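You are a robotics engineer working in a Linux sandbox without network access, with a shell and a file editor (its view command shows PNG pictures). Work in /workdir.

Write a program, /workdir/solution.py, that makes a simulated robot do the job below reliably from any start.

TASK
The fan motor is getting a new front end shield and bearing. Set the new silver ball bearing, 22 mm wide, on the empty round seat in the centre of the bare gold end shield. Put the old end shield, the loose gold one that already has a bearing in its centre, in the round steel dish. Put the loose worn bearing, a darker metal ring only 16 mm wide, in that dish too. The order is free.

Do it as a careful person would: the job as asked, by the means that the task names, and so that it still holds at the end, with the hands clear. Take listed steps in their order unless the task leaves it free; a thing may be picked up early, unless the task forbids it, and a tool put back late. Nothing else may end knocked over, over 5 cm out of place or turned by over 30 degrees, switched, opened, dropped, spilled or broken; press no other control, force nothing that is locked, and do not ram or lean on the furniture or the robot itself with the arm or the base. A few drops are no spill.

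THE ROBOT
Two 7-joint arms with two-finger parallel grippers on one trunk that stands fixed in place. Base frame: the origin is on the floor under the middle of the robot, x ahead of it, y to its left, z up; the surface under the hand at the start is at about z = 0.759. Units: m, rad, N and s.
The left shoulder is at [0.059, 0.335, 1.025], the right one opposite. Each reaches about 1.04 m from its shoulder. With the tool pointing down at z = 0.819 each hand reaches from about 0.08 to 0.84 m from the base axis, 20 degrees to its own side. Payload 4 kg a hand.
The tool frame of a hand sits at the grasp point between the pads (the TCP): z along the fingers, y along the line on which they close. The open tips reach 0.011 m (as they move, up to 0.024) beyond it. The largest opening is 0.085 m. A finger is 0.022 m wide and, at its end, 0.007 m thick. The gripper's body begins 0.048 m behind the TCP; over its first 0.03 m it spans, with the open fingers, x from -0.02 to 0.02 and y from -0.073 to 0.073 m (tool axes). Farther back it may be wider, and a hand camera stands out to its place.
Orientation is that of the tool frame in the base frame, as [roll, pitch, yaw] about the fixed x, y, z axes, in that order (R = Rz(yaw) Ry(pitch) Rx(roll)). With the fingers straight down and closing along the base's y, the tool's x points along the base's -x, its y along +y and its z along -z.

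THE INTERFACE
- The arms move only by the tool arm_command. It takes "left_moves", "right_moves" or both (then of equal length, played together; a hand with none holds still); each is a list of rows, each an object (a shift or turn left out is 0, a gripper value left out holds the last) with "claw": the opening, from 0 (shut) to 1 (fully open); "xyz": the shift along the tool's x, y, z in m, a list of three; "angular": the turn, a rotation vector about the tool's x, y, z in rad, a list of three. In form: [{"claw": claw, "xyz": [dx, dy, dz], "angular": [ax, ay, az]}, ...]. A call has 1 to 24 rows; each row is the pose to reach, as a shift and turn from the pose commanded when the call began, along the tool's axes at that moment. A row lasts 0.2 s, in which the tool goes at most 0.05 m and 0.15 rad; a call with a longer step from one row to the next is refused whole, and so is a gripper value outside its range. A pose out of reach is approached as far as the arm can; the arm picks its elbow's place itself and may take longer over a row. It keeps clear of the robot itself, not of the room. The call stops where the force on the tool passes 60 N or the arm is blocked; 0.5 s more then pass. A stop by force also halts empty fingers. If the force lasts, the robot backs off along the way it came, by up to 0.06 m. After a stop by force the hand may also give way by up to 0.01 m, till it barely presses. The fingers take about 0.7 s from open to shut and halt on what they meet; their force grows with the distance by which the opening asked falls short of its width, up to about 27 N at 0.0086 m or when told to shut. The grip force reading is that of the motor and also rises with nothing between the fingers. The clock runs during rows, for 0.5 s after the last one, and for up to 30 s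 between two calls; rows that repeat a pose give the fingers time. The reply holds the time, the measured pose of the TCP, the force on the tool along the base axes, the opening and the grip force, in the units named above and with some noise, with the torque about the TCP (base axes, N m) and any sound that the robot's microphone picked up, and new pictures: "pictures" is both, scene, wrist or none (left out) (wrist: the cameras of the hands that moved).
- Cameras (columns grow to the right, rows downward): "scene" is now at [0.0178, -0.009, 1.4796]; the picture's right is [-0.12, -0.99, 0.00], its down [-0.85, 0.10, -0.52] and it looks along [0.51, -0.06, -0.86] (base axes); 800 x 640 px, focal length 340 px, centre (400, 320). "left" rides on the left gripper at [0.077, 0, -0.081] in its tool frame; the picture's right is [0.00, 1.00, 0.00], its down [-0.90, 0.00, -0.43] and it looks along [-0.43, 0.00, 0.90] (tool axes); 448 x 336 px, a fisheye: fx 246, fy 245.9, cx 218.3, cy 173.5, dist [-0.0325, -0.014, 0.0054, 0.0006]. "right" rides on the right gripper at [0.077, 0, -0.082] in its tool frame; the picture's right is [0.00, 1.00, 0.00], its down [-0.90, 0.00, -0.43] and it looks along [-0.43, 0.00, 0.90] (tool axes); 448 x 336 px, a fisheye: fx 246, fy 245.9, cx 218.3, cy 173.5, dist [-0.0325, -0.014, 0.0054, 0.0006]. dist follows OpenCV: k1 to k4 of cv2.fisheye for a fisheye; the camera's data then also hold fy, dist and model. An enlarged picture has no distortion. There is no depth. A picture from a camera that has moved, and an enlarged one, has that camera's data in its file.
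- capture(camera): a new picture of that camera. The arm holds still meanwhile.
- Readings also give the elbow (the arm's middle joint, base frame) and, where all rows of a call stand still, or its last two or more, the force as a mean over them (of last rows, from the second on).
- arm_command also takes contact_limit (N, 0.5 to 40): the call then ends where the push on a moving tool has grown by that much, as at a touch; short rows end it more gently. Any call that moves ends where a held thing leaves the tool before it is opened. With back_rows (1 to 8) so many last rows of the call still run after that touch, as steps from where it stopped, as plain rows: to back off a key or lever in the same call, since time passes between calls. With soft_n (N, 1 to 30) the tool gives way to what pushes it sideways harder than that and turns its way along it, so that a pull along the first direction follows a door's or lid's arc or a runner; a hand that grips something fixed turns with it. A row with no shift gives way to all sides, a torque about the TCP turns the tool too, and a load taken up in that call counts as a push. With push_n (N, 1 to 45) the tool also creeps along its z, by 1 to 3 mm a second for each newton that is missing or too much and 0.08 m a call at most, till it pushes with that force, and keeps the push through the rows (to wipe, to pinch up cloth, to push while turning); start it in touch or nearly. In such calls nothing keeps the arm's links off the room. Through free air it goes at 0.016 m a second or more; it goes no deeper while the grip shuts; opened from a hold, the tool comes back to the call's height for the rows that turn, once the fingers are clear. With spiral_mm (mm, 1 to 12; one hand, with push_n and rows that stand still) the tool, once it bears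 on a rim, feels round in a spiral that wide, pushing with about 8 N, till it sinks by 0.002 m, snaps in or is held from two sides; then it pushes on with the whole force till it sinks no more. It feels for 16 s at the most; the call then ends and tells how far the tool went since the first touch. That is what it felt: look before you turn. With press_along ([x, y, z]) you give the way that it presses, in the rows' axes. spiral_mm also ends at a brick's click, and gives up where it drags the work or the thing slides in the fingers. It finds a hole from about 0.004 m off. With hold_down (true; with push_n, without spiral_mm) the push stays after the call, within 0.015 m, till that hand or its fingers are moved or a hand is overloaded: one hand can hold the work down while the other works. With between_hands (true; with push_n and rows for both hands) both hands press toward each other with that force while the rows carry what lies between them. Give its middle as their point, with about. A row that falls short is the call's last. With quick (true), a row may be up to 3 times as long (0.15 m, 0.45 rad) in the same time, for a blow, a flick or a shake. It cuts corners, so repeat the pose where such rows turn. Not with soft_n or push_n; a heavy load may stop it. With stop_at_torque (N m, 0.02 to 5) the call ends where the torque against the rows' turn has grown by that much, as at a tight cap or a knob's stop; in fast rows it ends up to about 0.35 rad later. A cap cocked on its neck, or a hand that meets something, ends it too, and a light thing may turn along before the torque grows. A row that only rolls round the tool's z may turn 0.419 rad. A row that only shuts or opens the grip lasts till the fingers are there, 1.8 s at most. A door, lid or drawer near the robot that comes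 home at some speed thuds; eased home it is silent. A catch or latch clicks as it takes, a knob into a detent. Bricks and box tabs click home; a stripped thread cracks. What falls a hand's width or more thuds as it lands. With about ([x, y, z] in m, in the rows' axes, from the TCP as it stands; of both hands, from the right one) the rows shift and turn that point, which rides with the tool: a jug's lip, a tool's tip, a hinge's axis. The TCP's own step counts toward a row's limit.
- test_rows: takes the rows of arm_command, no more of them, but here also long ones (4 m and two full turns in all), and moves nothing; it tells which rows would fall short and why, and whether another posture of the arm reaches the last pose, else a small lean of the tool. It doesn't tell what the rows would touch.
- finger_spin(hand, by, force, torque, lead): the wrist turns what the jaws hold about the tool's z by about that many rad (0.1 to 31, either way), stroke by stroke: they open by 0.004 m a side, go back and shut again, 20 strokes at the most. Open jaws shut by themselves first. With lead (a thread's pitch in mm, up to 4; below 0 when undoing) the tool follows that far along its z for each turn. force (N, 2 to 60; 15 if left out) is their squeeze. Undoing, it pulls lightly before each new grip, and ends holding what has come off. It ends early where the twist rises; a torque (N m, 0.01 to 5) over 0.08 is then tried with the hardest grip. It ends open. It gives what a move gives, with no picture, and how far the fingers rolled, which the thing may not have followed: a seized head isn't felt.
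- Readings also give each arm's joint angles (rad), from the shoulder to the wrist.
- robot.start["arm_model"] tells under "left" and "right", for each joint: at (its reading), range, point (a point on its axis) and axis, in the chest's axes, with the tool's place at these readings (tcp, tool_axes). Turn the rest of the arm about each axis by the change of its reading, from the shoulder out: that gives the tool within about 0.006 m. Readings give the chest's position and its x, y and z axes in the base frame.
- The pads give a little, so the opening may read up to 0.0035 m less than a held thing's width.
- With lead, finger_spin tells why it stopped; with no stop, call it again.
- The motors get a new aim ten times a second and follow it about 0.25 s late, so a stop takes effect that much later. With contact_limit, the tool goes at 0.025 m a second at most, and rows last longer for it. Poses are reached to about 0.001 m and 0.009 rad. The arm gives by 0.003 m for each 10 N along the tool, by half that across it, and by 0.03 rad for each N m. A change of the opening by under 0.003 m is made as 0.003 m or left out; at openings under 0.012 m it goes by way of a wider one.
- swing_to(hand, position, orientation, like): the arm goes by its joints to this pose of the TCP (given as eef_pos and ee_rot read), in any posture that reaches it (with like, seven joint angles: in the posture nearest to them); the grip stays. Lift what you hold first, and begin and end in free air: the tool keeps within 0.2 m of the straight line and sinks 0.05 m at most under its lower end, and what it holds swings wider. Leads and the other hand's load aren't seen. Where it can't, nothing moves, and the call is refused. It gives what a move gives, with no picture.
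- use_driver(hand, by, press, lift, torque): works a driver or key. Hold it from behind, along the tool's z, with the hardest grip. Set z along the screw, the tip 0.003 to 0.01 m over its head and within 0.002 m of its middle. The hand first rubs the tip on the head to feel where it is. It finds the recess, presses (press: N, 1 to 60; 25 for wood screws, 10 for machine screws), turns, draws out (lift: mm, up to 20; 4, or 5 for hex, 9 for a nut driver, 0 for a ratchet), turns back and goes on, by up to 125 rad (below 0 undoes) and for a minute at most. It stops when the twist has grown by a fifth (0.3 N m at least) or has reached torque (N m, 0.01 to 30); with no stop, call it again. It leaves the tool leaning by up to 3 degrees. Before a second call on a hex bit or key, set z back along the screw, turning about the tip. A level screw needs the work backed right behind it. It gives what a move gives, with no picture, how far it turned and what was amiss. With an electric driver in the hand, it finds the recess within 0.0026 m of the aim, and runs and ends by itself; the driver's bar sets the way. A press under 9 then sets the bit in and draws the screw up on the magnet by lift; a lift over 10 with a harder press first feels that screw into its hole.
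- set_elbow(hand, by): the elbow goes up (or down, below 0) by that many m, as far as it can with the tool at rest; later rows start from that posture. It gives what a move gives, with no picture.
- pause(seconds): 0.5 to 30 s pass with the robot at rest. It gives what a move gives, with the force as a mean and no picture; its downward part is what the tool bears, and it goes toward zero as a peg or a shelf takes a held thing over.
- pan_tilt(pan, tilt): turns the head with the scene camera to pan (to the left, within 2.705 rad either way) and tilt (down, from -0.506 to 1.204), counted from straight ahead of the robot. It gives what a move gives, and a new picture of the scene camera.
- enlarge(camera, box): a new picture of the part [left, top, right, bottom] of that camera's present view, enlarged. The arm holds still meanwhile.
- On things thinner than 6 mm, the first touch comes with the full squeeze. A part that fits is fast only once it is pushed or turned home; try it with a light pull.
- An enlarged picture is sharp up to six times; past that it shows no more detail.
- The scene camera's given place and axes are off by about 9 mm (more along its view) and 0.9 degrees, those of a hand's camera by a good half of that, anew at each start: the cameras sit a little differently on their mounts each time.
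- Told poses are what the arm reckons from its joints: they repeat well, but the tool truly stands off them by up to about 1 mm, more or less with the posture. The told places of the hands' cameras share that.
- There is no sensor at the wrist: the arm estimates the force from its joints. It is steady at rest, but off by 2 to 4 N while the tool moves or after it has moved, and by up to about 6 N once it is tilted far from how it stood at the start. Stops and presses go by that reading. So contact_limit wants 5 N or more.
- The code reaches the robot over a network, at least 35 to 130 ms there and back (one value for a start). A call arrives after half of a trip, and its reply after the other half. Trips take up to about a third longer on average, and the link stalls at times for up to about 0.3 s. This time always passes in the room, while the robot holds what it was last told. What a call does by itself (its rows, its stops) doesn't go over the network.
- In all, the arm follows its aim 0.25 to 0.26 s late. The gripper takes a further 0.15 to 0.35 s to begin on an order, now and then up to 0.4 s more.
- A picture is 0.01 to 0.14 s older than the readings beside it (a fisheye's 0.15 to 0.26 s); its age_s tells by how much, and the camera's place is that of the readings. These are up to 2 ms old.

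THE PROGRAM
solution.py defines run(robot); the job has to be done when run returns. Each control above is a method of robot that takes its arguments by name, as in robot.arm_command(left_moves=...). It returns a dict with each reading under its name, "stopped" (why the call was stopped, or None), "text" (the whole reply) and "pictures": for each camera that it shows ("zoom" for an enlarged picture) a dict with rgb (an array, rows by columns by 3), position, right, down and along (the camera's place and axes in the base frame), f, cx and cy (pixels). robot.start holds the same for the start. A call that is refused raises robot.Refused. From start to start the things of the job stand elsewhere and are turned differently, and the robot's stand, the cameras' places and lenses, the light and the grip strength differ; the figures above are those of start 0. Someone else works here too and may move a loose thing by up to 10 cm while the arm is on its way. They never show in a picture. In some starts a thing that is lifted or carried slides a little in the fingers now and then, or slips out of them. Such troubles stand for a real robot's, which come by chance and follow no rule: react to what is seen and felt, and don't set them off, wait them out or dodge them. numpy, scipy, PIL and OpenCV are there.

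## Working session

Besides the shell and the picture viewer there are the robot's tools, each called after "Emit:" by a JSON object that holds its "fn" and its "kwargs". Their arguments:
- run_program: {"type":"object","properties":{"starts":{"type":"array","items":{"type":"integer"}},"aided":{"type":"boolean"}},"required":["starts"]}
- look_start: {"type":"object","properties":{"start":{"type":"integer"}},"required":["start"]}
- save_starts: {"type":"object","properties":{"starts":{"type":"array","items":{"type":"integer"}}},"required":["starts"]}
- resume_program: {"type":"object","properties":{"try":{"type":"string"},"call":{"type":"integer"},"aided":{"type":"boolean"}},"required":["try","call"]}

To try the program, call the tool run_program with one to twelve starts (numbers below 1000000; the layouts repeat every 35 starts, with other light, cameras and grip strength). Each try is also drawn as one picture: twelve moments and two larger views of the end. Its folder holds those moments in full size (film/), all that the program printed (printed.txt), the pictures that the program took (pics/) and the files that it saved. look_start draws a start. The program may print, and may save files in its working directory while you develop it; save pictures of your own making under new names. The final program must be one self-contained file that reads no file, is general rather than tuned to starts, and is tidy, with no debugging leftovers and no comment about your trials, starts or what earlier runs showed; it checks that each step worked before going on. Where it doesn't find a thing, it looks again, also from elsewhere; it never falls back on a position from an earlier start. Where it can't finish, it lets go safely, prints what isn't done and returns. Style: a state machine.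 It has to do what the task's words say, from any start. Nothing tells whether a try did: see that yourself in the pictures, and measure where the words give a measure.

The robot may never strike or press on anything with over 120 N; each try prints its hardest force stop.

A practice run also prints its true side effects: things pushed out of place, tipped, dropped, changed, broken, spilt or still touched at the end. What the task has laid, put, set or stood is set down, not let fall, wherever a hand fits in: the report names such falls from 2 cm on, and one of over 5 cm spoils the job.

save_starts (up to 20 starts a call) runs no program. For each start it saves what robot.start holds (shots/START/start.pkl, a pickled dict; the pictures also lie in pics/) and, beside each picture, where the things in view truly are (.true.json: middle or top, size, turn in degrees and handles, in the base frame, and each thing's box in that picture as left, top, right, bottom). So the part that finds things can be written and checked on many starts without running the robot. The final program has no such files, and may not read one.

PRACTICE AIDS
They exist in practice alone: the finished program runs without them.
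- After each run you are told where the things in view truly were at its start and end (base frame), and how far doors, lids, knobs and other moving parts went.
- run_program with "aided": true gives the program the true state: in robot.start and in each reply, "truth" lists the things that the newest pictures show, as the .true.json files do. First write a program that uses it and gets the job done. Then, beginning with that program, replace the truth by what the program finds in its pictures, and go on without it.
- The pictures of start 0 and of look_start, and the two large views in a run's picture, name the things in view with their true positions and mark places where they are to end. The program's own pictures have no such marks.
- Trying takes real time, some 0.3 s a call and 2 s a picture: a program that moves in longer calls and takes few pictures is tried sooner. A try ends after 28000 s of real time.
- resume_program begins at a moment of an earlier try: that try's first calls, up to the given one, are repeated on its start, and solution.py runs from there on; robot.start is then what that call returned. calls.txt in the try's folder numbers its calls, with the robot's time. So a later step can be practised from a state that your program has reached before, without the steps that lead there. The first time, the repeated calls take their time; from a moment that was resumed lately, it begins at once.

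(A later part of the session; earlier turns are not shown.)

```bash
cd /workdir && wc -l dev/p*.py dev/trace.py dev/ev.py && cat dev/p1_head.py dev/p2_vision.py
```

```text
  234 dev/p1_head.py
  213 dev/p2_vision.py
   70 dev/p3_hand.py
  115 dev/p4_arm.py
  283 dev/p5_scene.py
  338 dev/p6_job.py
   85 dev/trace.py
   32 dev/ev.py
 1370 total
"""Fit a fan motor's new bearing and put the old parts in the dish.

The head camera finds the parts, the left hand's camera measures them by their
edges, and the left hand moves them one by one.  A state machine runs the job;
each step is checked by sight or by touch before the next one begins.
"""
from collections import Counter
from dataclasses import dataclass, field, replace
from enum import Enum, auto
from functools import lru_cache
from itertools import product

import cv2
import numpy as np
from scipy.optimize import least_squares
from scipy.spatial.transform import Rotation

BENCH = 0.760                    # height of the cloth that the parts lie on
SEAT_HEIGHT = 0.0072             # of the seat, over the foot of an end shield
DISH_FLOOR = 0.014               # of the dish's floor, over its foot
UP = np.array([0.0, 0.0, 1.0])


# ------------------------------------------------------------------ geometry

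def turn(vector):
    return Rotation.from_rotvec(vector).as_matrix()


def heading(angle):
    return np.array([np.cos(angle), np.sin(angle), 0.0])


def azimuth_of(vector):
    return np.arctan2(vector[1], vector[0])


def wrap(angle):
    return (angle + np.pi) % (2 * np.pi) - np.pi


def apart(a, b):
    """Horizontal distance between points."""
    return np.linalg.norm((a - b)[..., :2], axis=-1)


def at_height(point, height):
    return np.array([point[0], point[1], height])


def over(value):
    """By how many millimetres a length is above zero."""
    return 1000 * max(0.0, value)


@dataclass
class Pose:
    position: np.ndarray
    axes: np.ndarray = field(default_factory=lambda: np.eye(3))

    def __matmul__(self, other):
        return replace(other, position=self.carry(other.position), axes=self.axes @ other.axes)

    def inverse(self):
        return Pose(-self.axes.T @ self.position, self.axes.T)

    def carry(self, points):
        return points @ self.axes.T + self.position

    def shifted(self, shift):
        return replace(self, position=self.position + shift)

    def raised_to(self, height):
        return replace(self, position=at_height(self.position, height))

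    def step_to(self, other):
        """The shift and the turn that lead to another pose, in this one's axes."""
        step = self.inverse() @ other
        return step.position, Rotation.from_matrix(step.axes).as_rotvec()

    @property
    def slant(self):
        return float(np.arccos(np.clip(self.axes[2, 2], -1.0, 1.0)))

    @property
    def yaw(self):
        return azimuth_of(self.axes[:, 0])


def upright(position, yaw):
    return Pose(position, np.column_stack([heading(yaw), heading(yaw + np.pi / 2), UP]))


# ----------------------------------------------------------------- the parts

FLANGE_HALF, FLANGE_CORNER = 0.0362, 0.015
QUARTER = turn([0.0, np.pi / 2, 0.0])


def arc(radius, height, count, centre=(0.0, 0.0), start=0.0, span=2 * np.pi):
    """Points on an edge, each with the edge's direction."""
    angles = start + (np.arange(count) + 0.5) * span / count
    return np.array([[[*centre, height] + radius * heading(a), heading(a + np.pi / 2)] for a in angles])


def rings(height, *radii):
    return np.vstack([arc(radius, height, 40) for radius in radii])


def fourfold(*edges):
    return np.vstack([np.vstack(edges) @ turn(UP * k * np.pi / 2) for k in range(4)])


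def flange(height):
    """The rounded square rim of an end shield."""
    side = [[[FLANGE_HALF, s / 1000, height], [0.0, 1.0, 0.0]] for s in (-20, -17, -14, -11, 11, 14, 17, 20)]
    return fourfold(side, arc(FLANGE_CORNER, height, 12, (FLANGE_HALF - FLANGE_CORNER,) * 2, span=np.pi / 2))


def screw_holes(height):
    return fourfold(arc(0.00185, height, 12, (0.0279, 0.0279)))


def vents():
    """The slots and holes in the back of an end shield."""
    slot = [arc(radius, height, 7, start=-0.25, span=0.5) for radius, height in ((0.0229, 0.023), (0.0279, 0.022))]
    return np.vstack([fourfold(*slot, arc(0.0014, 0.0227, 6, (0.0182, 0.0182))), arc(0.0039, 0.022, 16)])


@dataclass(frozen=True, eq=False)
class Shape:
    """A thing in one of the ways that it can lie."""
    edges: np.ndarray            # by which it is known from above
    grain: float                 # the size of the detail by which it is searched for
    height: float
    girth: tuple                 # outer radius at the foot and at the top
    bore: tuple = (-1.0, -1.0)   # inner radius likewise, of a hollow thing
    floor: tuple = ((0.0,), (0.0,))  # radii inside it, and the heights of its floor there
    box: tuple = ()              # half length, half width and corner radius, of a thing that isn't round
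    period: float = 0.0          # the turn after which such a thing looks the same
    depths: tuple = ()           # under its top, to which the fingers may take it
    righted: "Shape" = None      # what it is after a quarter turn toward lying on its foot

    @property
    def radius(self):
        return float(np.hypot(*self.edges[:, 0, :2].T).max())

    @property
    def stands(self):
        return self.period > np.pi / 2


def on_edge(shape, rims, depths, period=2 * np.pi):
    """A shape stood on its edge, with its top looking along x: the upper parts of its rims, and its flanks."""
    radius, half, rims = shape.girth[0], shape.height / 2, np.vstack(rims)
    flanks = [[[-0.15 * radius, side * 0.99 * radius, height], UP]
              for side in (-1, 1) for height in half * np.linspace(0.45, 1.6, 14)]
    edges = np.vstack([rims[rims[:, 0, 0] < -0.45 * abs(rims[:, 0, 1])], flanks]) @ QUARTER.T
    edges[:, 0] += [-half, 0.0, radius]
    return Shape(edges, shape.grain, 2 * radius, shape.girth, box=(half, radius, 0.002), period=period,
                 depths=tuple(radius + depth for depth in depths), righted=shape)


@dataclass
class Part(Pose):
    """A thing at a pose, with the origin in the middle of its foot."""
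    shape: Shape = None
    quality: float = 0.0         # the share of its edges that showed in a picture

    @classmethod
    def under(cls, shape, top, axes):
        return cls(top - axes[:, 2] * shape.height, axes, shape)

    @property
    def top(self):
        return self.carry(UP * self.shape.height)

    def righted(self):
        """The same thing at the same place, in the frame that a quarter turn brings upright."""
        shape, axes = self.shape.righted, self.axes @ QUARTER
        return Part.under(shape, (self.position + self.top + axes[:, 2] * shape.height) / 2, axes)

    def outline(self):
        """Its edge points and their directions."""
        return self.carry(self.shape.edges[:, 0]), self.shape.edges[:, 1] @ self.axes.T

    def hull(self):
        shape = self.shape
        foot = arc(shape.girth[0], 0.0, 24)[:, 0] * [shape.box[0] / shape.box[1] if shape.box else 1.0, 1.0, 1.0]
        return self.carry(np.vstack([shape.edges[::2, 0], foot]))

    def clearance(self, points):
        """How far the nearest of some points is from its wall; below 0 inside that."""
        shape, local = self.shape, self.inverse().carry(points)
        radius, z = np.hypot(local[:, 0], local[:, 1]), local[:, 2]
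        outside = radius - np.interp(z, (0.0, shape.height), shape.girth)
        if shape.box:
            outside = np.hypot(*np.maximum(abs(local[:, :2]) - shape.box[:2] + shape.box[2], 0.0).T) - shape.box[2]
        inside = np.interp(z, (0.0, shape.height), shape.bore) - radius
        return float(np.maximum(np.maximum(outside, inside), z - shape.height).min())

    def ground(self, points):
        """The height of its floor under each point that is inside it, else the bench's."""
        radius = apart(points, self.position)
        return np.where(radius < self.shape.bore[0], self.position[2] + np.interp(radius, *self.shape.floor), BENCH)


STEEL_DISH = Shape(np.vstack([arc(0.0743, 0.042, 120), arc(0.0627, DISH_FLOOR, 60)]), grain=0.0018, height=0.042,
                   girth=(0.066, 0.077), bore=(0.057, 0.071), floor=((0.0,), (DISH_FLOOR,)))

SHIELD = Shape(np.vstack([flange(0.023), screw_holes(0.023)]), grain=0.0008, height=0.024, girth=(0.035, 0.035),
               bore=(0.032, 0.032), floor=((0.003, 0.004, 0.016, 0.017), (SEAT_HEIGHT, 0.0082, 0.0082, 0.003)),
               box=(FLANGE_HALF, FLANGE_HALF, FLANGE_CORNER), period=np.pi / 2, depths=(0.013, 0.009))
SHIELD_ON_EDGE = on_edge(SHIELD, [flange(0.024), flange(0.022), arc(0.0335, 0.0025, 110)], depths=(0.01, 0.004))
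SHIELD_ON_BACK = replace(SHIELD, edges=np.vstack([flange(0.001), screw_holes(0.001), vents()]), bore=(-1.0, -1.0),
                         depths=(0.018, 0.014), righted=SHIELD_ON_EDGE)

BEARING = Shape(rings(0.007, 0.00392, 0.0058, 0.00911, 0.01065), grain=0.0004, height=0.007,
                girth=(0.011, 0.011), depths=(0.0045, 0.0037, 0.003, 0.0023))
BEARING_ON_EDGE = on_edge(BEARING, [arc(0.0108, 0.007, 60), arc(0.011, 0.001, 40), arc(0.00915, 0.0, 40)],
                          depths=(0.005, 0.003, 0.0015))
BEARING_ON_BACK = replace(BEARING, edges=np.vstack([rings(0.007, 0.00392, 0.00915), rings(0.006, 0.011)]),
                          righted=BEARING_ON_EDGE)

RING = Shape(np.vstack([arc(0.00395, 0.006, 30), arc(0.00795, 0.006, 60)]), grain=0.0004, height=0.006,
             girth=(0.008, 0.008), depths=(0.0042, 0.0035, 0.0028, 0.0021))
RING_ON_EDGE = on_edge(RING, [arc(0.008, 0.006, 50), arc(0.008, 0.0, 50)], depths=(0.004, 0.0025, 0.001), period=np.pi)

NEW, WORN, OLD, BARE, DISH = "new bearing", "worn bearing", "old end shield", "bare end shield", "dish"
SHAPES = {DISH: (STEEL_DISH,), OLD: (SHIELD, SHIELD_ON_BACK, SHIELD_ON_EDGE), BARE: (SHIELD,),
          NEW: (BEARING, BEARING_ON_BACK, BEARING_ON_EDGE), WORN: (RING, RING_ON_EDGE)}
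DESTINATION = {WORN: DISH, OLD: DISH, NEW: BARE}


# -------------------------------------------------------------------- vision

FLAT = (np.eye(3),)
SEEN = 0.6                       # the share of a part's edges that has to show in a close view
WELL_SEEN = 0.78                 # and the share with which no other pose has to be tried


def pixels(camera, local):
    """Where points in a camera's own axes show in its picture."""
    x, y, z = np.moveaxis(local, -1, 0)
    scale = 1.0 / np.maximum(z, 1e-3)
    if camera.get("model") == "fisheye":
        radius = np.hypot(x, y) + 1e-9
        angle = np.arctan2(radius, z)
        scale = angle * np.polyval([*camera["dist"][::-1], 1.0], angle ** 2) / radius
    return np.stack([camera["cx"] + camera["f"] * x * scale,
                     camera["cy"] + camera.get("fy", camera["f"]) * y * scale], -1)


def camera_pose(picture):
    axes = np.column_stack([picture["right"], picture["down"], picture["along"]])
    return Pose(np.array(picture["position"], float), Rotation.from_matrix(axes).as_matrix())


def sample(image, uv):
    uv = uv.astype(np.float32)
    return cv2.remap(image, uv[..., 0], uv[..., 1], cv2.INTER_LINEAR)


def best_first(parts):
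    return sorted(parts, key=lambda part: -part.quality)


class View:
    """A picture, with the means to find parts in it by their edges."""

    def __init__(self, picture, correction, blockers=(), exact=False):
        self.picture = picture
        self.camera = camera_pose(picture) @ correction
        self.exact = exact       # whether the camera's place is known well
        self.image = cv2.GaussianBlur(picture["rgb"].astype(np.float32), (0, 0), 0.9)
        self.gx = cv2.Sobel(self.image, -1, 1, 0) / 8
        self.gy = cv2.Sobel(self.image, -1, 0, 1) / 8
        self.noise = max(0.5, float(np.percentile(np.hypot(self.gx, self.gy).sum(2) / 1.7, 30)))
        self.clear = np.zeros(self.image.shape[:2], np.float32)
        self.clear[3:-3, 3:-3] = 1.0
        for corners in blockers:
            hull = cv2.convexHull(np.clip(self.project(corners), -2e4, 2e4).astype(np.int32))
            cv2.fillConvexPoly(self.clear, hull, 0.0)

    def project(self, points):
        return pixels(self.picture, (points - self.camera.position) @ self.camera.axes)

    def scale(self, point):
        """Pixels to the metre at a point."""
        return self.picture["f"] / max(0.02, (point - self.camera.position) @ self.camera.axes[:, 2])

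    def onto(self, points, height):
        """Follow the lines of sight through points to a level plane."""
        rays = points - self.camera.position
        return self.camera.position + rays * ((height - self.camera.position[2]) / rays[..., 2:])

    def edge_field(self, grid, step):
        """The edges in a plan view: the cosine and the sine of twice their direction."""
        uv = self.project(grid)
        plan = sample(cv2.GaussianBlur(self.image, (0, 0), 0.3 * step * self.scale(grid.mean((0, 1)))), uv)
        gx, gy = cv2.Sobel(plan, -1, 1, 0), cv2.Sobel(plan, -1, 0, 1)
        lines = cv2.Canny(gx.astype(np.int16), gy.astype(np.int16), 15, 40, L2gradient=True) / np.float32(255)
        weight = lines * cv2.erode(sample(self.clear, uv), np.ones((5, 5))) / ((gx * gx + gy * gy).sum(2) + 1)
        return [2.5 * cv2.GaussianBlur(part.sum(2) * weight, (0, 0), 1.0) for part in (gy * gy - gx * gx, -2 * gx * gy)]

    def propose(self, shape, top, span, attitudes, count):
        """The poses, with the top near a point, at which the picture's edges run most like the shape's."""
        step, rim = shape.grain, int(1.2 * shape.radius / shape.grain)
        ticks = np.arange(-int(span / step) - rim, int(span / step) + rim + 1) * step
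        grid = np.stack(np.broadcast_arrays(top[0] + ticks, top[1] + ticks[:, None], top[2]), -1)
        cosine, sine = self.edge_field(grid, step)
        scores = []
        for axes in attitudes:
            points, directions = Part.under(shape, top, axes).outline()
            flat = self.onto(points, top[2])
            along = (self.onto(points + 1e-4 * directions, top[2]) - flat) @ [1, 1j, 0]
            cells = np.clip(np.round((flat - top)[:, :2] / step).astype(int) + rim, 0, 2 * rim)
            kernel = np.zeros((2 * rim + 1,) * 2, complex)
            np.add.at(kernel, (cells[:, 1], cells[:, 0]), (along / abs(along)) ** 2 / len(cells))
            score = cv2.filter2D(cosine, -1, kernel.real) + cv2.filter2D(sine, -1, kernel.imag)
            scores.append(score[rim:-rim, rim:-rim])
        best, which = np.max(scores, 0), np.argmax(scores, 0)
        parts = []
        while len(parts) < count and best.max() > 0.12:
            row, column = np.unravel_index(best.argmax(), best.shape)
            parts.append(Part.under(shape, grid[row + rim, column + rim], attitudes[which[row, column]]))
            cv2.circle(best, (int(column), int(row)), rim // 2, -1.0, -1)
        return parts

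    def edges_near(self, part, window):
        """For each edge point: its pixel, its normal, and how far along that an edge lies."""
        points, directions = part.outline()
        uv = self.project(points)
        normal = (self.project(points + 1e-4 * directions) - uv)[:, ::-1] * [1, -1]
        normal /= np.linalg.norm(normal, axis=1, keepdims=True) + 1e-12
        offsets = np.arange(-int(2 * window) - 1, int(2 * window) + 2) / 2
        track = uv[:, None] + offsets[:, None] * normal[:, None]
        gx, gy = sample(self.gx, track), sample(self.gy, track)
        nx, ny = normal[:, 0, None, None], normal[:, 1, None, None]
        across = np.linalg.norm(gx * nx + gy * ny, axis=2)
        askew = np.linalg.norm(gx * ny - gy * nx, axis=2)
        left, here, right = across[:, :-2], across[:, 1:-1], across[:, 2:]
        edge = (here >= left) & (here >= right) & (here > 2 * self.noise) & (here > 2 * askew[:, 1:-1])
        pick = np.arange(len(uv)), (edge * here * (1 - 0.5 * (offsets[1:-1] / window) ** 2)).argmax(1)
        bend = np.minimum(left[pick] - 2 * here[pick] + right[pick], -1e-6)
        offset = offsets[1:-1][pick[1]] + np.clip(0.25 * (left[pick] - right[pick]) / bend, -0.5, 0.5)
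        visible = sample(self.clear, uv[None])[0] > 0.9
        return uv, normal, offset, edge[pick] & visible, visible

    def fit(self, start, slack):
        """Draw a part onto the edges; slack is the leeway of its height and of its slant."""
        shape, change = start.shape, np.zeros(6)
        tolerance = max(0.9, 0.5 * shape.grain * self.scale(start.position))
        stiffness = 1.0 / np.array([0.1, 0.1, slack[0], slack[1], slack[1], 1.0 if shape.period else 1e-3])

        def posed(values):
            return Part.under(shape, start.top + values[:3], start.axes @ turn(values[3:]))

        for width in (5, 4, 3, 2, 2, 1.5, 1, 1):
            uv, normal, offset, found, _ = self.edges_near(posed(change), width * tolerance)
            slopes = np.column_stack([((self.project(posed(change + step).outline()[0]) - uv) * normal).sum(1) / 1e-5
                                      for step in np.eye(6) * 1e-5])
            step = np.zeros(6)
            for _ in range(4):
                weight = found / (tolerance ** 2 + ((offset - slopes @ step) * 4 / width) ** 2)
                step = np.linalg.solve((slopes.T * weight) @ slopes + np.diag(stiffness ** 2),
                                       (slopes.T * weight) @ offset - stiffness ** 2 * change)
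            change += step
        _, _, offset, found, visible = self.edges_near(posed(change), 1.5 * tolerance)
        quality = (found & (abs(offset) < tolerance)).sum() / max(visible.sum(), 0.5 * len(visible))
        return replace(posed(change), quality=quality)

    def find(self, shape, top, span, attitudes=FLAT, slack=(0.005, 0.05), count=1):
        """Parts of a shape with their top near a point, the best first."""
        if shape.period:
            attitudes = [axes @ turn(UP * a) for axes in attitudes for a in np.arange(0.05, shape.period, np.pi / 30)]
        return best_first(self.fit(guess, slack) for guess in self.propose(shape, top, span, attitudes, count))

    def faces(self, top, axes):
        """Whether a face at a point is turned far enough toward the camera to be known."""
        sight = self.camera.position - top
        return axes[:, 2] @ sight > 0.45 * np.linalg.norm(sight)

    def find_leaning(self, shape, place, span, slant):
        """Parts of a shape that lean by about an angle, any way that shows their face."""
        top = place + UP * (shape.girth[0] * np.sin(slant) + shape.height * np.cos(slant))
        ways = np.linspace(0, 2 * np.pi, int(6 + 20 * np.sin(slant)), endpoint=False)
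        attitudes = [axes for axes in (turn(slant * heading(way)) for way in ways) if self.faces(top, axes)]
        coarse = replace(shape, grain=max(shape.grain, shape.radius / 25))
        guesses = self.find(coarse, top, span, attitudes, (0.015, 0.2), count=2) if attitudes else []
        parts = [self.fit(replace(guess, shape=shape), (0.01, 0.1)) for guess in guesses]
        return [part for part in parts if self.faces(part.top, part.axes)]

    def shows(self, shape, top):
        return any(part.quality > 0.55 for part in self.find(shape, top, 0.005))


def mount_correction(sightings):
    """How the hand camera truly sits on its mount, where the bearing's top then is, and the misfit.

    Each sighting is a told pose of the camera with the top of the new bearing in its axes.
    """
    def misfit(values):
        correction = Pose(values[:3], turn(values[3:6]))
        gaps = [(camera @ correction).carry(point) - values[6:] for camera, point in sightings]
        sunk = values[8] - BENCH - BEARING.height
        return np.concatenate([values[:3] / [0.004, 0.004, 0.012], values[3:6] / 0.008,
                               [sunk / 0.0005], np.ravel(gaps) / 0.0002])

    camera, point = sightings[-1]
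    best = least_squares(misfit, np.concatenate([np.zeros(6), camera.carry(point)]), x_scale=1e-3)
    return Pose(best.x[:3], turn(best.x[3:6])), best.x[6:], 0.0002 * float(np.sqrt(np.mean(best.fun[7:] ** 2)))


class Booth:
    """The room there is to work in, from a picture of the head camera."""
    CELL = 0.004
    XS, YS = np.arange(0.3, 1.1, CELL), np.arange(-0.7, 0.7, CELL)

    def __init__(self, view, back):
        uv = view.project(np.stack(np.broadcast_arrays(self.XS[:, None], self.YS, BENCH), -1))
        _, green, blue = np.moveaxis(sample(view.image, uv), -1, 0)
        wall = (blue > 1.8 * green) & (green < 0.3 * np.percentile(green, 80))
        walled = self.YS[wall[(self.XS > 0.65) & (self.XS < 0.9)].mean(0) > 0.6]
        self.left = walled[walled > 0.1].min(initial=0.45)
        self.right = walled[walled < -0.1].max(initial=-0.45)
        self.back = back         # behind it, tall things may stand
        self.busy = (sample(np.hypot(view.gx, view.gy).max(2), uv) > 7).astype(np.float32)

    def across(self, share):
        return self.left + share * (self.right - self.left)

    def clutter(self, points, radius):
        """The share of the bench within a radius of each point that isn't plain cloth."""
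        cells = np.stack([points[..., 1] - self.YS[0], points[..., 0] - self.XS[0]], -1) / self.CELL
        return sample(cv2.GaussianBlur(self.busy, (0, 0), 0.6 * radius / self.CELL), cells)

    def intrusion(self, points):
        """How far low points reach in among the tall things at the back."""
        return points[points[:, 2] < BENCH + 0.21, 0].max(initial=0.0) - self.back

    def crowding(self, points):
        """A cost for points that come near the walls or the things at the back."""
        room = min(self.left - points[:, 1].max(), points[:, 1].min() - self.right)
        return over(0.03 - room) + 0.4 * over(self.intrusion(points))
```

```bash
cd /workdir && cat dev/p3_hand.py dev/p4_arm.py
```

```text
# ---------------------------------------------------------- the hand's shape

FULL_OPENING = 0.085
PAD_HALF = 0.0105                # half the width of a fingertip
SHOULDER = np.array([0.059, 0.335, 1.025])
UPPER_ARM, FOREARM, HAND = 0.421, 0.314, 0.31


def tip_reach(opening):
    """How far beyond the TCP the fingertips are; they swing out on links as they shut."""
    return -0.0329 + np.sqrt(0.057 ** 2 - (opening / 2 - 0.006) ** 2)


def block(*sections):
    """Points on a bar with the given cross-sections (z, x from, x to, y from, y to)."""
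    rows = np.vstack([np.linspace(a, b, 2 + int(abs(b[0] - a[0]) / 0.005))
                      for a, b in zip(sections, sections[1:])])
    shares = np.linspace(0, 1, 5)
    return np.array([[x0 + u * (x1 - x0), y0 + v * (y1 - y0), z] for z, x0, x1, y0, y1 in rows
                     for u in shares for v in shares[::2] if u in (0, 1) or v in (0, 1)])


def hand_parts(opening):
    """The convex parts of the gripper as points in the tool frame; the camera comes last."""
    tip, face = tip_reach(opening), opening / 2
    finger = [
        block((tip, -PAD_HALF, PAD_HALF, face, face + 0.0075), (tip - 0.038, -0.011, 0.011, face, face + 0.0075)),
        block((tip - 0.016, -0.007, 0.007, face + 0.007, face + 0.013),
              (tip - 0.040, -0.0135, 0.0135, face + 0.002, face + 0.024),
              (tip - 0.055, -0.0135, 0.0135, face + 0.002, face + 0.031)),
        block((tip - 0.039, -0.02, 0.02, face + 0.001, face + 0.014), (-0.078, -0.02, 0.02, 0.007, 0.02)),
        block((tip - 0.05, -0.012, 0.012, face + 0.018, face + 0.031), (-0.085, -0.012, 0.012, 0.045, 0.068)),
    ]
    body = block((-0.072, -0.03, 0.03, -0.04, 0.04), (-0.14, -0.04, 0.04, -0.04, 0.04))
    camera = block((-0.066, 0.06, 0.095, -0.02, 0.02), (-0.11, 0.04, 0.105, -0.02, 0.02))
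    return finger + [part * [1, -1, 1] for part in finger] + [body, camera]


@lru_cache(maxsize=None)
def hand_points(opening):
    return np.vstack(hand_parts(opening))


def fingertips(width, opening):
    """Points on the ends of the fingers as they go from an opening to a width."""
    return np.array([[x, side * y, tip_reach(width)] for x in (-PAD_HALF, 0.0, PAD_HALF) for side in (-1, 1)
                     for y in np.linspace(width / 2, opening / 2 + 0.0075, 3)])


def tool_axes(azimuth, tilt):
    """Fingers down, leaning forward by tilt along the azimuth, with the camera in front."""
    return Rotation.from_euler("xyz", [np.pi, -tilt, azimuth]).as_matrix()


def outward(point):
    """The azimuth in which the arm reaches out to a point."""
    return azimuth_of(point - SHOULDER)


def strain(tool):
    """A cost for an arm that is stretched out, here or a little higher, or has its wrist straight."""
    wrist = tool.carry(-UP * HAND) - SHOULDER
    reach = np.linalg.norm(wrist)
    stretch = max(reach, np.linalg.norm(wrist + 0.06 * UP)) - 0.965 * (UPPER_ARM + FOREARM)
    sag = np.arccos(np.clip((reach ** 2 + FOREARM ** 2 - UPPER_ARM ** 2) / (2 * reach * FOREARM), -1, 1))
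    forearm = np.arccos(-wrist[2] / reach) - sag
    fingers = np.arctan2(tool.axes[:, 2] @ heading(azimuth_of(wrist)), -tool.axes[2, 2])
    return 2 * over(stretch) + 15 * max(0.0, 0.25 - (forearm - fingers))


# ----------------------------------------------------------------- the robot

class Missing(Exception):
    """A part isn't where it was looked for."""


class Dropped(Exception):
    """The part has left the fingers."""


class Blocked(Exception):
    """The arm has met something, or can't get to a pose."""


def read_pose(reply, hand):
    return Pose(np.array(reply[hand + "_eef_pos"]), Rotation.from_euler("xyz", reply[hand + "_ee_rot"]).as_matrix())


def path_through(start, waypoints, stride):
    poses = []
    for here, there in zip((start, *waypoints), waypoints):
        shift, spin = here.step_to(there)
        count = int(np.ceil(max(np.linalg.norm(shift) / stride, np.linalg.norm(spin) / 0.1, 1.0)))
        poses += [here @ Pose(shift * k / count, turn(spin * k / count)) for k in range(1, count + 1)]
    return poses


def rows_for(start, poses, **extra):
    return [{"xyz": shift.tolist(), "angular": spin.tolist(), **extra}
            for shift, spin in map(start.step_to, poses)]


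class Rig:
    """The left arm with its gripper, and the cameras of that hand and of the head."""
    PARKED = Pose(np.array([0.37, 0.42, 1.02]), tool_axes(0.0, 0.26))
    POSTURE = [-0.2, 0.0, 0.0, 1.9, 0.0, 0.9, 0.0]

    def __init__(self, robot):
        self.robot = robot
        self.holding = 0.0       # the width of the part in the fingers
        self.read(robot.start)
        self.aim = self.pose     # of the last move
        self.lenses = dict(robot.start["pictures"])
        self.mount = self.pose.inverse() @ camera_pose(self.lenses["left"])
        self.corrections = {"left": Pose(np.zeros(3)), "scene": Pose(np.zeros(3))}
        self.calibrated = False

    def read(self, reply):
        self.pose, self.width = read_pose(reply, "left"), reply["left_width"]
        if self.holding and (self.width < 0.5 * self.holding or "left the tool" in (reply.get("stopped") or "")):
            self.holding = 0.0
            raise Dropped
        return reply

    def make_ready(self):
        """Draw both hands back from the booth, and turn the left one's camera to the front."""
        right = read_pose(self.robot.start, "right")
        aside = [replace(right, position=np.array(place))
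                 for place in ([0.32, right.position[1], 1.08], [0.30, -0.42, 1.05])]
        self.read(self.robot.arm_command(right_moves=rows_for(right, path_through(right, aside, 0.04)[:24])))
        self.move(replace(self.pose, position=np.array([0.33, self.pose.position[1], 1.05])), opening=FULL_OPENING)
        angles = Rotation.from_matrix(self.PARKED.axes).as_euler("xyz")
        self.read(self.robot.swing_to(hand="left", position=self.PARKED.position.tolist(),
                                      orientation=angles.tolist(), like=self.POSTURE))

    def move(self, *waypoints, stride=0.03, opening=None, touch=None):
        """Go through waypoints.  With touch, stop at that force and tell whether it came."""
        start, poses, self.aim = self.pose, path_through(self.pose, waypoints, stride), waypoints[-1]
        claw = {} if opening is None else {"claw": min(1.0, opening / FULL_OPENING)}
        guard = {} if touch is None else {"contact_limit": touch}
        while poses:
            batch, poses = poses[:24], poses[24:]
            if self.read(self.robot.arm_command(left_moves=rows_for(start, batch, **claw), **guard))["stopped"]:
                if touch is None:
                    raise Blocked
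                return True
            start = batch[-1]
        return False

    def settle(self, target):
        """Take out the error that a move has left."""
        for _ in range(3):
            if np.linalg.norm(target.position - self.pose.position) < 0.0007:
                return
            self.move(target)
        if np.linalg.norm(target.position - self.pose.position) > 0.003:
            raise Blocked

    def grip(self, opening):
        self.read(self.robot.arm_command(left_moves=[{"claw": min(1.0, opening / FULL_OPENING)}] * 3))

    def overview(self, pan):
        """Turn the head to the bench and take its whole picture."""
        self.lenses["scene"] = self.read(self.robot.pan_tilt(pan=pan, tilt=0.82))["pictures"]["scene"]
        return View(self.lenses["scene"], self.corrections["scene"])

    def view(self, camera, point, radius, blockers=()):
        """A picture of a camera, enlarged to a radius round a point."""
        self.read(self.robot.pause(seconds=0.5))
        lens, correction = self.lenses[camera], self.corrections[camera]
        eye = (self.pose @ self.mount if camera == "left" else camera_pose(lens)) @ correction
        local = eye.inverse().carry(point)
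        size = np.array(lens["rgb"].shape[1::-1])
        half = max(lens["f"] * radius / np.linalg.norm(local), size[0] / 12)
        if 2 * half > size.min():
            picture = self.robot.capture(camera=camera)["pictures"][camera]
        else:
            middle = np.clip(pixels(lens, local), half, size - half)
            box = [int(edge) for edge in (*(middle - half), *(middle + half))]
            picture = self.robot.enlarge(camera=camera, box=box)["pictures"]["zoom"]
        if camera == "left":
            blockers = [*blockers, *(self.pose.carry(part) for part in hand_parts(self.width)[:-1])]
        return View(picture, correction, blockers, exact=camera == "left" and self.calibrated)
```

```bash
cd /workdir && cat dev/p5_scene.py
```

```text
# ------------------------------------------------------------- what is known

LEDGES = (0.0, SEAT_HEIGHT, DISH_FLOOR, SHIELD.height, STEEL_DISH.height)  # where a part may lie, over the bench
ANY_HEIGHT = (-0.024, -0.012, 0.0, 0.012, 0.024)  # and seem to lie, to a camera whose place isn't known well
SLANTS = (0.25, 0.5, 0.75, 1.0)


class Scene:
    """The booth and the parts as they were last seen."""

    def __init__(self):
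        self.booth = None
        self.parts = {}
        self.handled = set()     # parts that the hand has been at; they may lie any way

    def note(self, name, part):
        self.parts[name] = part
        if name not in self.handled:
            self.booth.back = max(self.booth.back, part.position[0] + 0.02)

    def others(self, name):
        return [part for other, part in self.parts.items() if other != name]

    def is_near(self, name, point, distance):
        return name in self.parts and apart(point, self.parts[name].position) < distance

    def ground(self, name, points):
        """The height of the floor that a part would have under it at each point."""
        hosts = [host for host in self.others(name) if host.shape.bore[0] > FACES[name][0].girth[0]]
        return np.max([np.full(points.shape[:-1], BENCH), *(host.ground(points) for host in hosts)], axis=0)

    def clearance(self, name, points):
        """How far some points are from all parts but one."""
        return min((part.clearance(points) for part in self.others(name) if apart(points[0], part.position) < 0.25),
                   default=1.0)

    def at_rest(self, view, name, part):
        """The part lying flat on what is under it, unless an exact view speaks against that."""
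        top = view.onto(part.top, self.ground(name, part.position) + part.shape.height)
        flat = replace(part, position=top - UP * part.shape.height, axes=upright(top, part.yaw).axes)
        if view.exact:
            flat = view.fit(flat, (1e-5, 1e-4))
        return flat if flat.quality > part.quality - 0.1 else part

    def is_that_shield(self, view, name, part):
        """The old end shield is the one with a bearing, as long as nothing has been moved."""
        if self.handled & {OLD, NEW} and self.is_near(BARE if name == OLD else OLD, part.position, 0.03):
            return False
        if part.shape is SHIELD_BACK or part.slant > 0.15:
            return name in self.handled
        if name == BARE and NEW in self.handled:
            return True
        return view.shows(BEARING, part.carry(UP * BEARING.height)) == (name == OLD)

    def is_that_bearing(self, view, name, part):
        """It is neither the bearing in the old end shield nor the other loose one."""
        if OLD in self.parts and self.is_near(OLD, view.onto(part.top, self.parts[OLD].position[2] + 0.007), 0.012):
            return False
        if name not in self.handled and view.shows(SHIELD, part.position + UP * SHIELD.height):
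            return False
        return all(view.fit(Part.under(rival, part.top, part.axes), (0.002, 0.02)).quality < part.quality
                   for rival in FACES[WORN if name == NEW else NEW])

    def is_borne(self, name, part):
        """Whether a part lies on the floor, on something small or on another part."""
        hull = part.hull()
        gap = (hull[:, 2] - self.ground(name, hull)).min()
        return -0.008 < gap and (gap < 0.012 or self.clearance(name, hull) < 0.004)

    def is_detail(self, view, name, part):
        """Whether a part shows within the outline of a larger one."""
        return any(apart(view.onto(part.top, other.top[2]), other.position) < other.shape.girth[1]
                   for other in self.others(name) if other.shape.radius > part.shape.radius)

    def could_be(self, view, name, part):
        """Tell a part from what looks like it."""
        possible = self.is_borne(name, part) if name in self.handled else not self.is_detail(view, name, part)
        if not possible:
            return False
        if name in (OLD, BARE):
            return self.is_that_shield(view, name, part)
        return name == DISH or self.is_that_bearing(view, name, part)

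    def candidates(self, view, name, place, span, thorough):
        """Batches of what might be a part near a place, the likelier ways to lie first."""
        handled, last = name in self.handled, self.parts.get(name)
        faces = FACES[name] if handled else FACES[name][:1]
        rises = ANY_HEIGHT if not view.exact else LEDGES if handled else (0.0,)
        if last is not None and last.slant > 0.1:
            yield view.find(last.shape, last.top, span, (last.axes,), (0.01, 0.1))
        yield [part for shape, rise in product(faces, rises) for part in
               view.find(shape, at_height(place, BENCH + rise + shape.height), span, count=2 + int(span / 0.05))]
        for slant in SLANTS if handled and thorough else ():
            yield [part for shape, rise in product(faces, (0.0, DISH_FLOOR))
                   for part in view.find_leaning(shape, at_height(place, BENCH + rise), span, slant)]

    def sightings(self, view, name, place, span, least=SEEN, thorough=True):
        """Where a picture shows a part within a span of a place, the best first."""
        kept = []
        for batch in self.candidates(view, name, place, span, thorough):
            rested = [self.at_rest(view, name, part) for part in batch if part.quality > 0.8 * least]
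            pool, kept = best_first(kept + rested), []
            for part in pool:
                clear = part.quality > least + 0.1 * (part.slant > 0.2)  # a leaning shape fits more things
                fresh = all(apart(part.top, other.top) > part.shape.radius for other in kept)
                if clear and fresh and self.could_be(view, name, part):
                    kept.append(part)
            if kept and kept[0].quality > WELL_SEEN:
                break
        return kept

    def is_in_place(self, name):
        part, host = self.parts[name], self.parts[DESTINATION[name]]
        offset = apart(part.position, host.position)
        if abs(part.position[2] - host.ground(host.position)) > 0.004 or part.slant > 0.1:
            return False
        if name == NEW:
            return offset < 0.0015
        if name == OLD:
            return offset < 0.032 and not self.is_near(WORN, part.position, 0.036)
        leaves_room = offset > 0.027 or self.is_near(OLD, host.position, 0.032)
        return offset < 0.047 and leaves_room


# --------------------------------------------------------------------- plans

HOPELESS = 1000.0                # the cost of a pose that the hand can't take


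@dataclass
class Stance:
    """How the hand stands to take or to leave a part."""
    tool: Pose
    width: float                 # of what comes between the fingers
    opening: float
    cost: float


def cheapest(stances, *surcharges):
    """The stance that costs least; a surcharge is worked out only while it can matter."""
    best = None
    for stance in sorted(stances, key=lambda stance: stance.cost):
        for surcharge in surcharges:
            if best is None or stance.cost < min(best.cost, HOPELESS):
                stance.cost += surcharge(stance)
        if best is None or stance.cost < best.cost:
            best = stance
    return best


@lru_cache(maxsize=None)
def holds(shape):
    """Stances in a part's own frame: across the whole of it or, with an open shield, astride its wall."""
    spares = ((0.015, 0.0), (0.010, 5.0)) if shape.square else ((0.014, 0.0), (0.008, 3.0), (0.005, 7.0))
    grips = [(0.0, 2 * shape.girth[0], spare, cost) for spare, cost in spares]
    if shape is SHIELD:
        grips += [(side, 0.005, 0.018, 15.0) for side in (-0.033, 0.033)]
    part, stances = Part(np.zeros(3), shape=shape), []
    for tilt, shift, (rank, depth), (side, width, spare, cost) in product(
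            np.arange(-0.32, 1.0, 0.06), (-0.008, -0.005, 0.0, 0.005, 0.008), enumerate(shape.depths), grips):
        # The end of the pads passes the part's middle at the depth, with that shift from their own middle.
        axes = tool_axes(0.0, tilt)
        tool = Pose(np.array([0.0, side, shape.height - depth]) - axes @ [shift, 0.0, tip_reach(width)], axes)
        lowest = tool.carry(fingertips(width, width))[:, 2].min()
        if part.clearance(tool.carry(hand_points(width + spare))) > 0.002 and (side == 0.0 or lowest > 0.007):
            cost += 2 * rank + 6 * abs(tilt - 0.2) + 200 * abs(shift + depth * np.sin(tilt) / 2)
            stances.append(Stance(tool, width, width + spare, cost))
    return stances


class Planner:
    """Chooses poses and paths for the hand from what is known."""

    def __init__(self, scene):
        self.scene = scene
        self.failures = []       # tool poses that didn't work

    def awkwardness(self, name, tool, points):
        """A cost for holding the tool at a pose, with the points that ride on it."""
        points = tool.carry(points)
        gap = min(self.scene.clearance(name, points), points[:, 2].min() - BENCH + 0.008)
        wrist = tool.carry(-UP * HAND) + np.outer([-1, 1], [0.0, 0.05, 0.0])
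        repeats = sum(np.linalg.norm(shift) < 0.005 and np.linalg.norm(spin) < 0.25
                      for shift, spin in map(tool.step_to, self.failures))
        return (2 * over(0.006 - gap) + 10 * over(0.001 - gap) + HOPELESS * (gap < -0.0015) + 10 * repeats
                + self.scene.booth.crowding(np.vstack([points, wrist])))

    def headroom(self, name, stance):
        """How high the fingertips are over the floor."""
        tips = stance.tool.carry(fingertips(stance.width, stance.opening))
        return float((tips[:, 2] - self.scene.ground(name, tips)).min())

    def vantage(self, point, mount, distance, side=0.0, tilt=0.45):
        """A pose from which the hand's camera looks at a point."""
        stances = []
        for swing, lean in product((0.0, -0.3, 0.3, -0.6, 0.6), np.arange(0.15, 1.0, 0.05)):
            axes = tool_axes(outward(point) + side + swing, lean)
            tool = Pose(point - axes @ mount.carry(UP * distance), axes)
            stances.append(Stance(tool, 0.0, FULL_OPENING, strain(tool) + 8 * abs(swing) + 10 * abs(lean - tilt)))
        return cheapest(stances, lambda stance: self.awkwardness(None, stance.tool, hand_points(FULL_OPENING))).tool

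    def grasp(self, name):
        """The best way to take a part that also lets the hand set it down at its destination, if there is one."""
        part, spot = self.scene.parts[name], min(self.spots(name), key=lambda spot: spot[1])[0]
        straight = outward(part.position) - part.yaw
        swings = wrap(np.arange(4) * np.pi / 2 - straight) if part.shape.square else np.arange(-9, 10) * 0.2
        stances = []
        for hold in holds(part.shape):
            end = replace(hold, tool=upright(spot, outward(spot)) @ hold.tool)
            cost = hold.cost + 0.5 * (min(strain(end.tool), 60.0) + 3 * over(0.001 - self.headroom(name, end)))
            cost += 0.5 * min(self.awkwardness(name, end.tool, hand_points(hold.width + 0.006)), 60.0)
            stances += [replace(hold, tool=part @ upright(np.zeros(3), straight + swing) @ hold.tool,
                                cost=cost + 5 * abs(swing)) for swing in swings if abs(swing) < 2.0]
        best = cheapest(stances, lambda stance: strain(stance.tool) + HOPELESS * (strain(stance.tool) > 40),
                        lambda stance: 15 * over(0.001 - self.headroom(name, stance)),
                        lambda stance: self.awkwardness(name, stance.tool, hand_points(stance.opening)))
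        return best if best.cost < HOPELESS else None

    def spots(self, name):
        """Places for a part at its destination, each with a cost."""
        host = self.scene.parts[DESTINATION[name]]
        middle = at_height(host.position, host.ground(host.position))
        if name == NEW:
            return [(middle, 0.0)]
        # The bearing goes to the far side of the dish, and leaves the near side to the shield.
        mate, offset, radii = ((OLD, 0.038, (0.03, 0.038, 0.043)) if name == WORN else
                               (WORN, -0.012, (0.004, 0.012, 0.019)))
        wanted = middle + offset * heading(outward(middle))
        spots = [middle + radius * heading(outward(middle) + k * np.pi / 8) for radius in radii for k in range(16)]
        return [(spot, 100 * apart(spot, wanted) + 100 * self.scene.is_near(mate, spot, 0.044)) for spot in spots]

    def free_spots(self, name, origin):
        """Places where a part can be laid aside, each with a cost; best where it was taken from."""
        offsets = np.arange(-8, 9) * 0.02
        spots = at_height(origin, BENCH) + [[x, y, 0.0] for x, y in product(offsets, offsets)]
        reach = FACES[name][0].radius + 0.02
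        costs = 10 + 100 * self.scene.booth.clutter(spots[None], reach)[0] + 30 * apart(spots, origin)
        for other in self.scene.others(name):
            costs += 200 * (apart(spots, other.position) < other.shape.radius + reach)
        return [(at_height(origin, self.scene.ground(name, origin)), 0.0), *zip(spots, costs)]

    def release(self, name, held, width, spots):
        """The best way to set a held part down flat on one of some spots."""
        hold, load = held.inverse(), held.hull()
        stances = [Stance(upright(spot, outward(spot) + swing - hold.yaw) @ hold, width, round(width + spare, 4),
                          cost + 5 * abs(swing) + 5 * (spare < 0.01))
                   for (spot, cost), swing, spare in product(spots, (0.0, -0.3, 0.3, -0.6, 0.6), (0.010, 0.005))]
        best = cheapest(stances, lambda stance: strain(stance.tool),
                        lambda stance: self.awkwardness(name, stance.tool, np.vstack([hand_points(stance.opening), load])))
        return replace(best, tool=best.tool.shifted(UP * max(0.0, -self.headroom(name, best))))

    def way_out(self, name, stance, held):
        """The direction in which a part is best lifted: straight up, or back along the fingers."""
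        points = stance.tool.carry(np.vstack([hand_points(stance.width), held.hull()]))
        return max((UP, stance.tool.axes[:, 2] / stance.tool.axes[2, 2]), key=lambda way: min(
            0.005, *(self.scene.clearance(name, points + way * rise) for rise in np.arange(1, 10) * 0.005)))

    def level(self, name, path):
        """The height for a carried part's foot: just over the things along a path."""
        reach = FACES[name][0].radius + 0.03
        tops = [other.top[2] for other in self.scene.others(name)
                if apart(path, other.position).min() < other.shape.radius + reach]
        return max([BENCH + SHIELD.height, *tops]) + 0.013

    def route(self, name, start, end):
        """A path for a carried part: over plain cloth where it can, and into the dish from the robot's side."""
        shares = np.linspace(0.0, 1.0, 41)
        bows = np.array(list(product(np.linspace(-0.3, 0.3, 13), *[np.linspace(-0.12, 0.12, 7)] * 2)))
        sways = bows @ np.sin(np.pi * np.outer([1, 2, 3], shares))
        paths = start + shares[:, None] * (end - start) + sways[..., None] * np.cross(UP, end - start)
        radius = FACES[name][0].radius + 0.015
        risk = 1.0 + 8 * self.scene.booth.clutter(paths, radius)
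        risk += 200 * np.maximum(0.0, paths[..., 0] - max(start[0], end[0]))
        for other in self.scene.others(name):
            distance = apart(paths, other.position)
            nearness = np.clip((other.shape.radius + radius + 0.02 - distance) / 0.03, 0.0, 1.0)
            if other.shape is STEEL_DISH:
                behind = (paths - other.position) @ heading(outward(other.position)) / (distance + 1e-9)
                nearness *= (distance > 0.06) * (1 + behind)
            risk += 8 * nearness
        return paths[(risk[:, 1:] * apart(paths[:, 1:], paths[:, :-1])).sum(1).argmin()]
```

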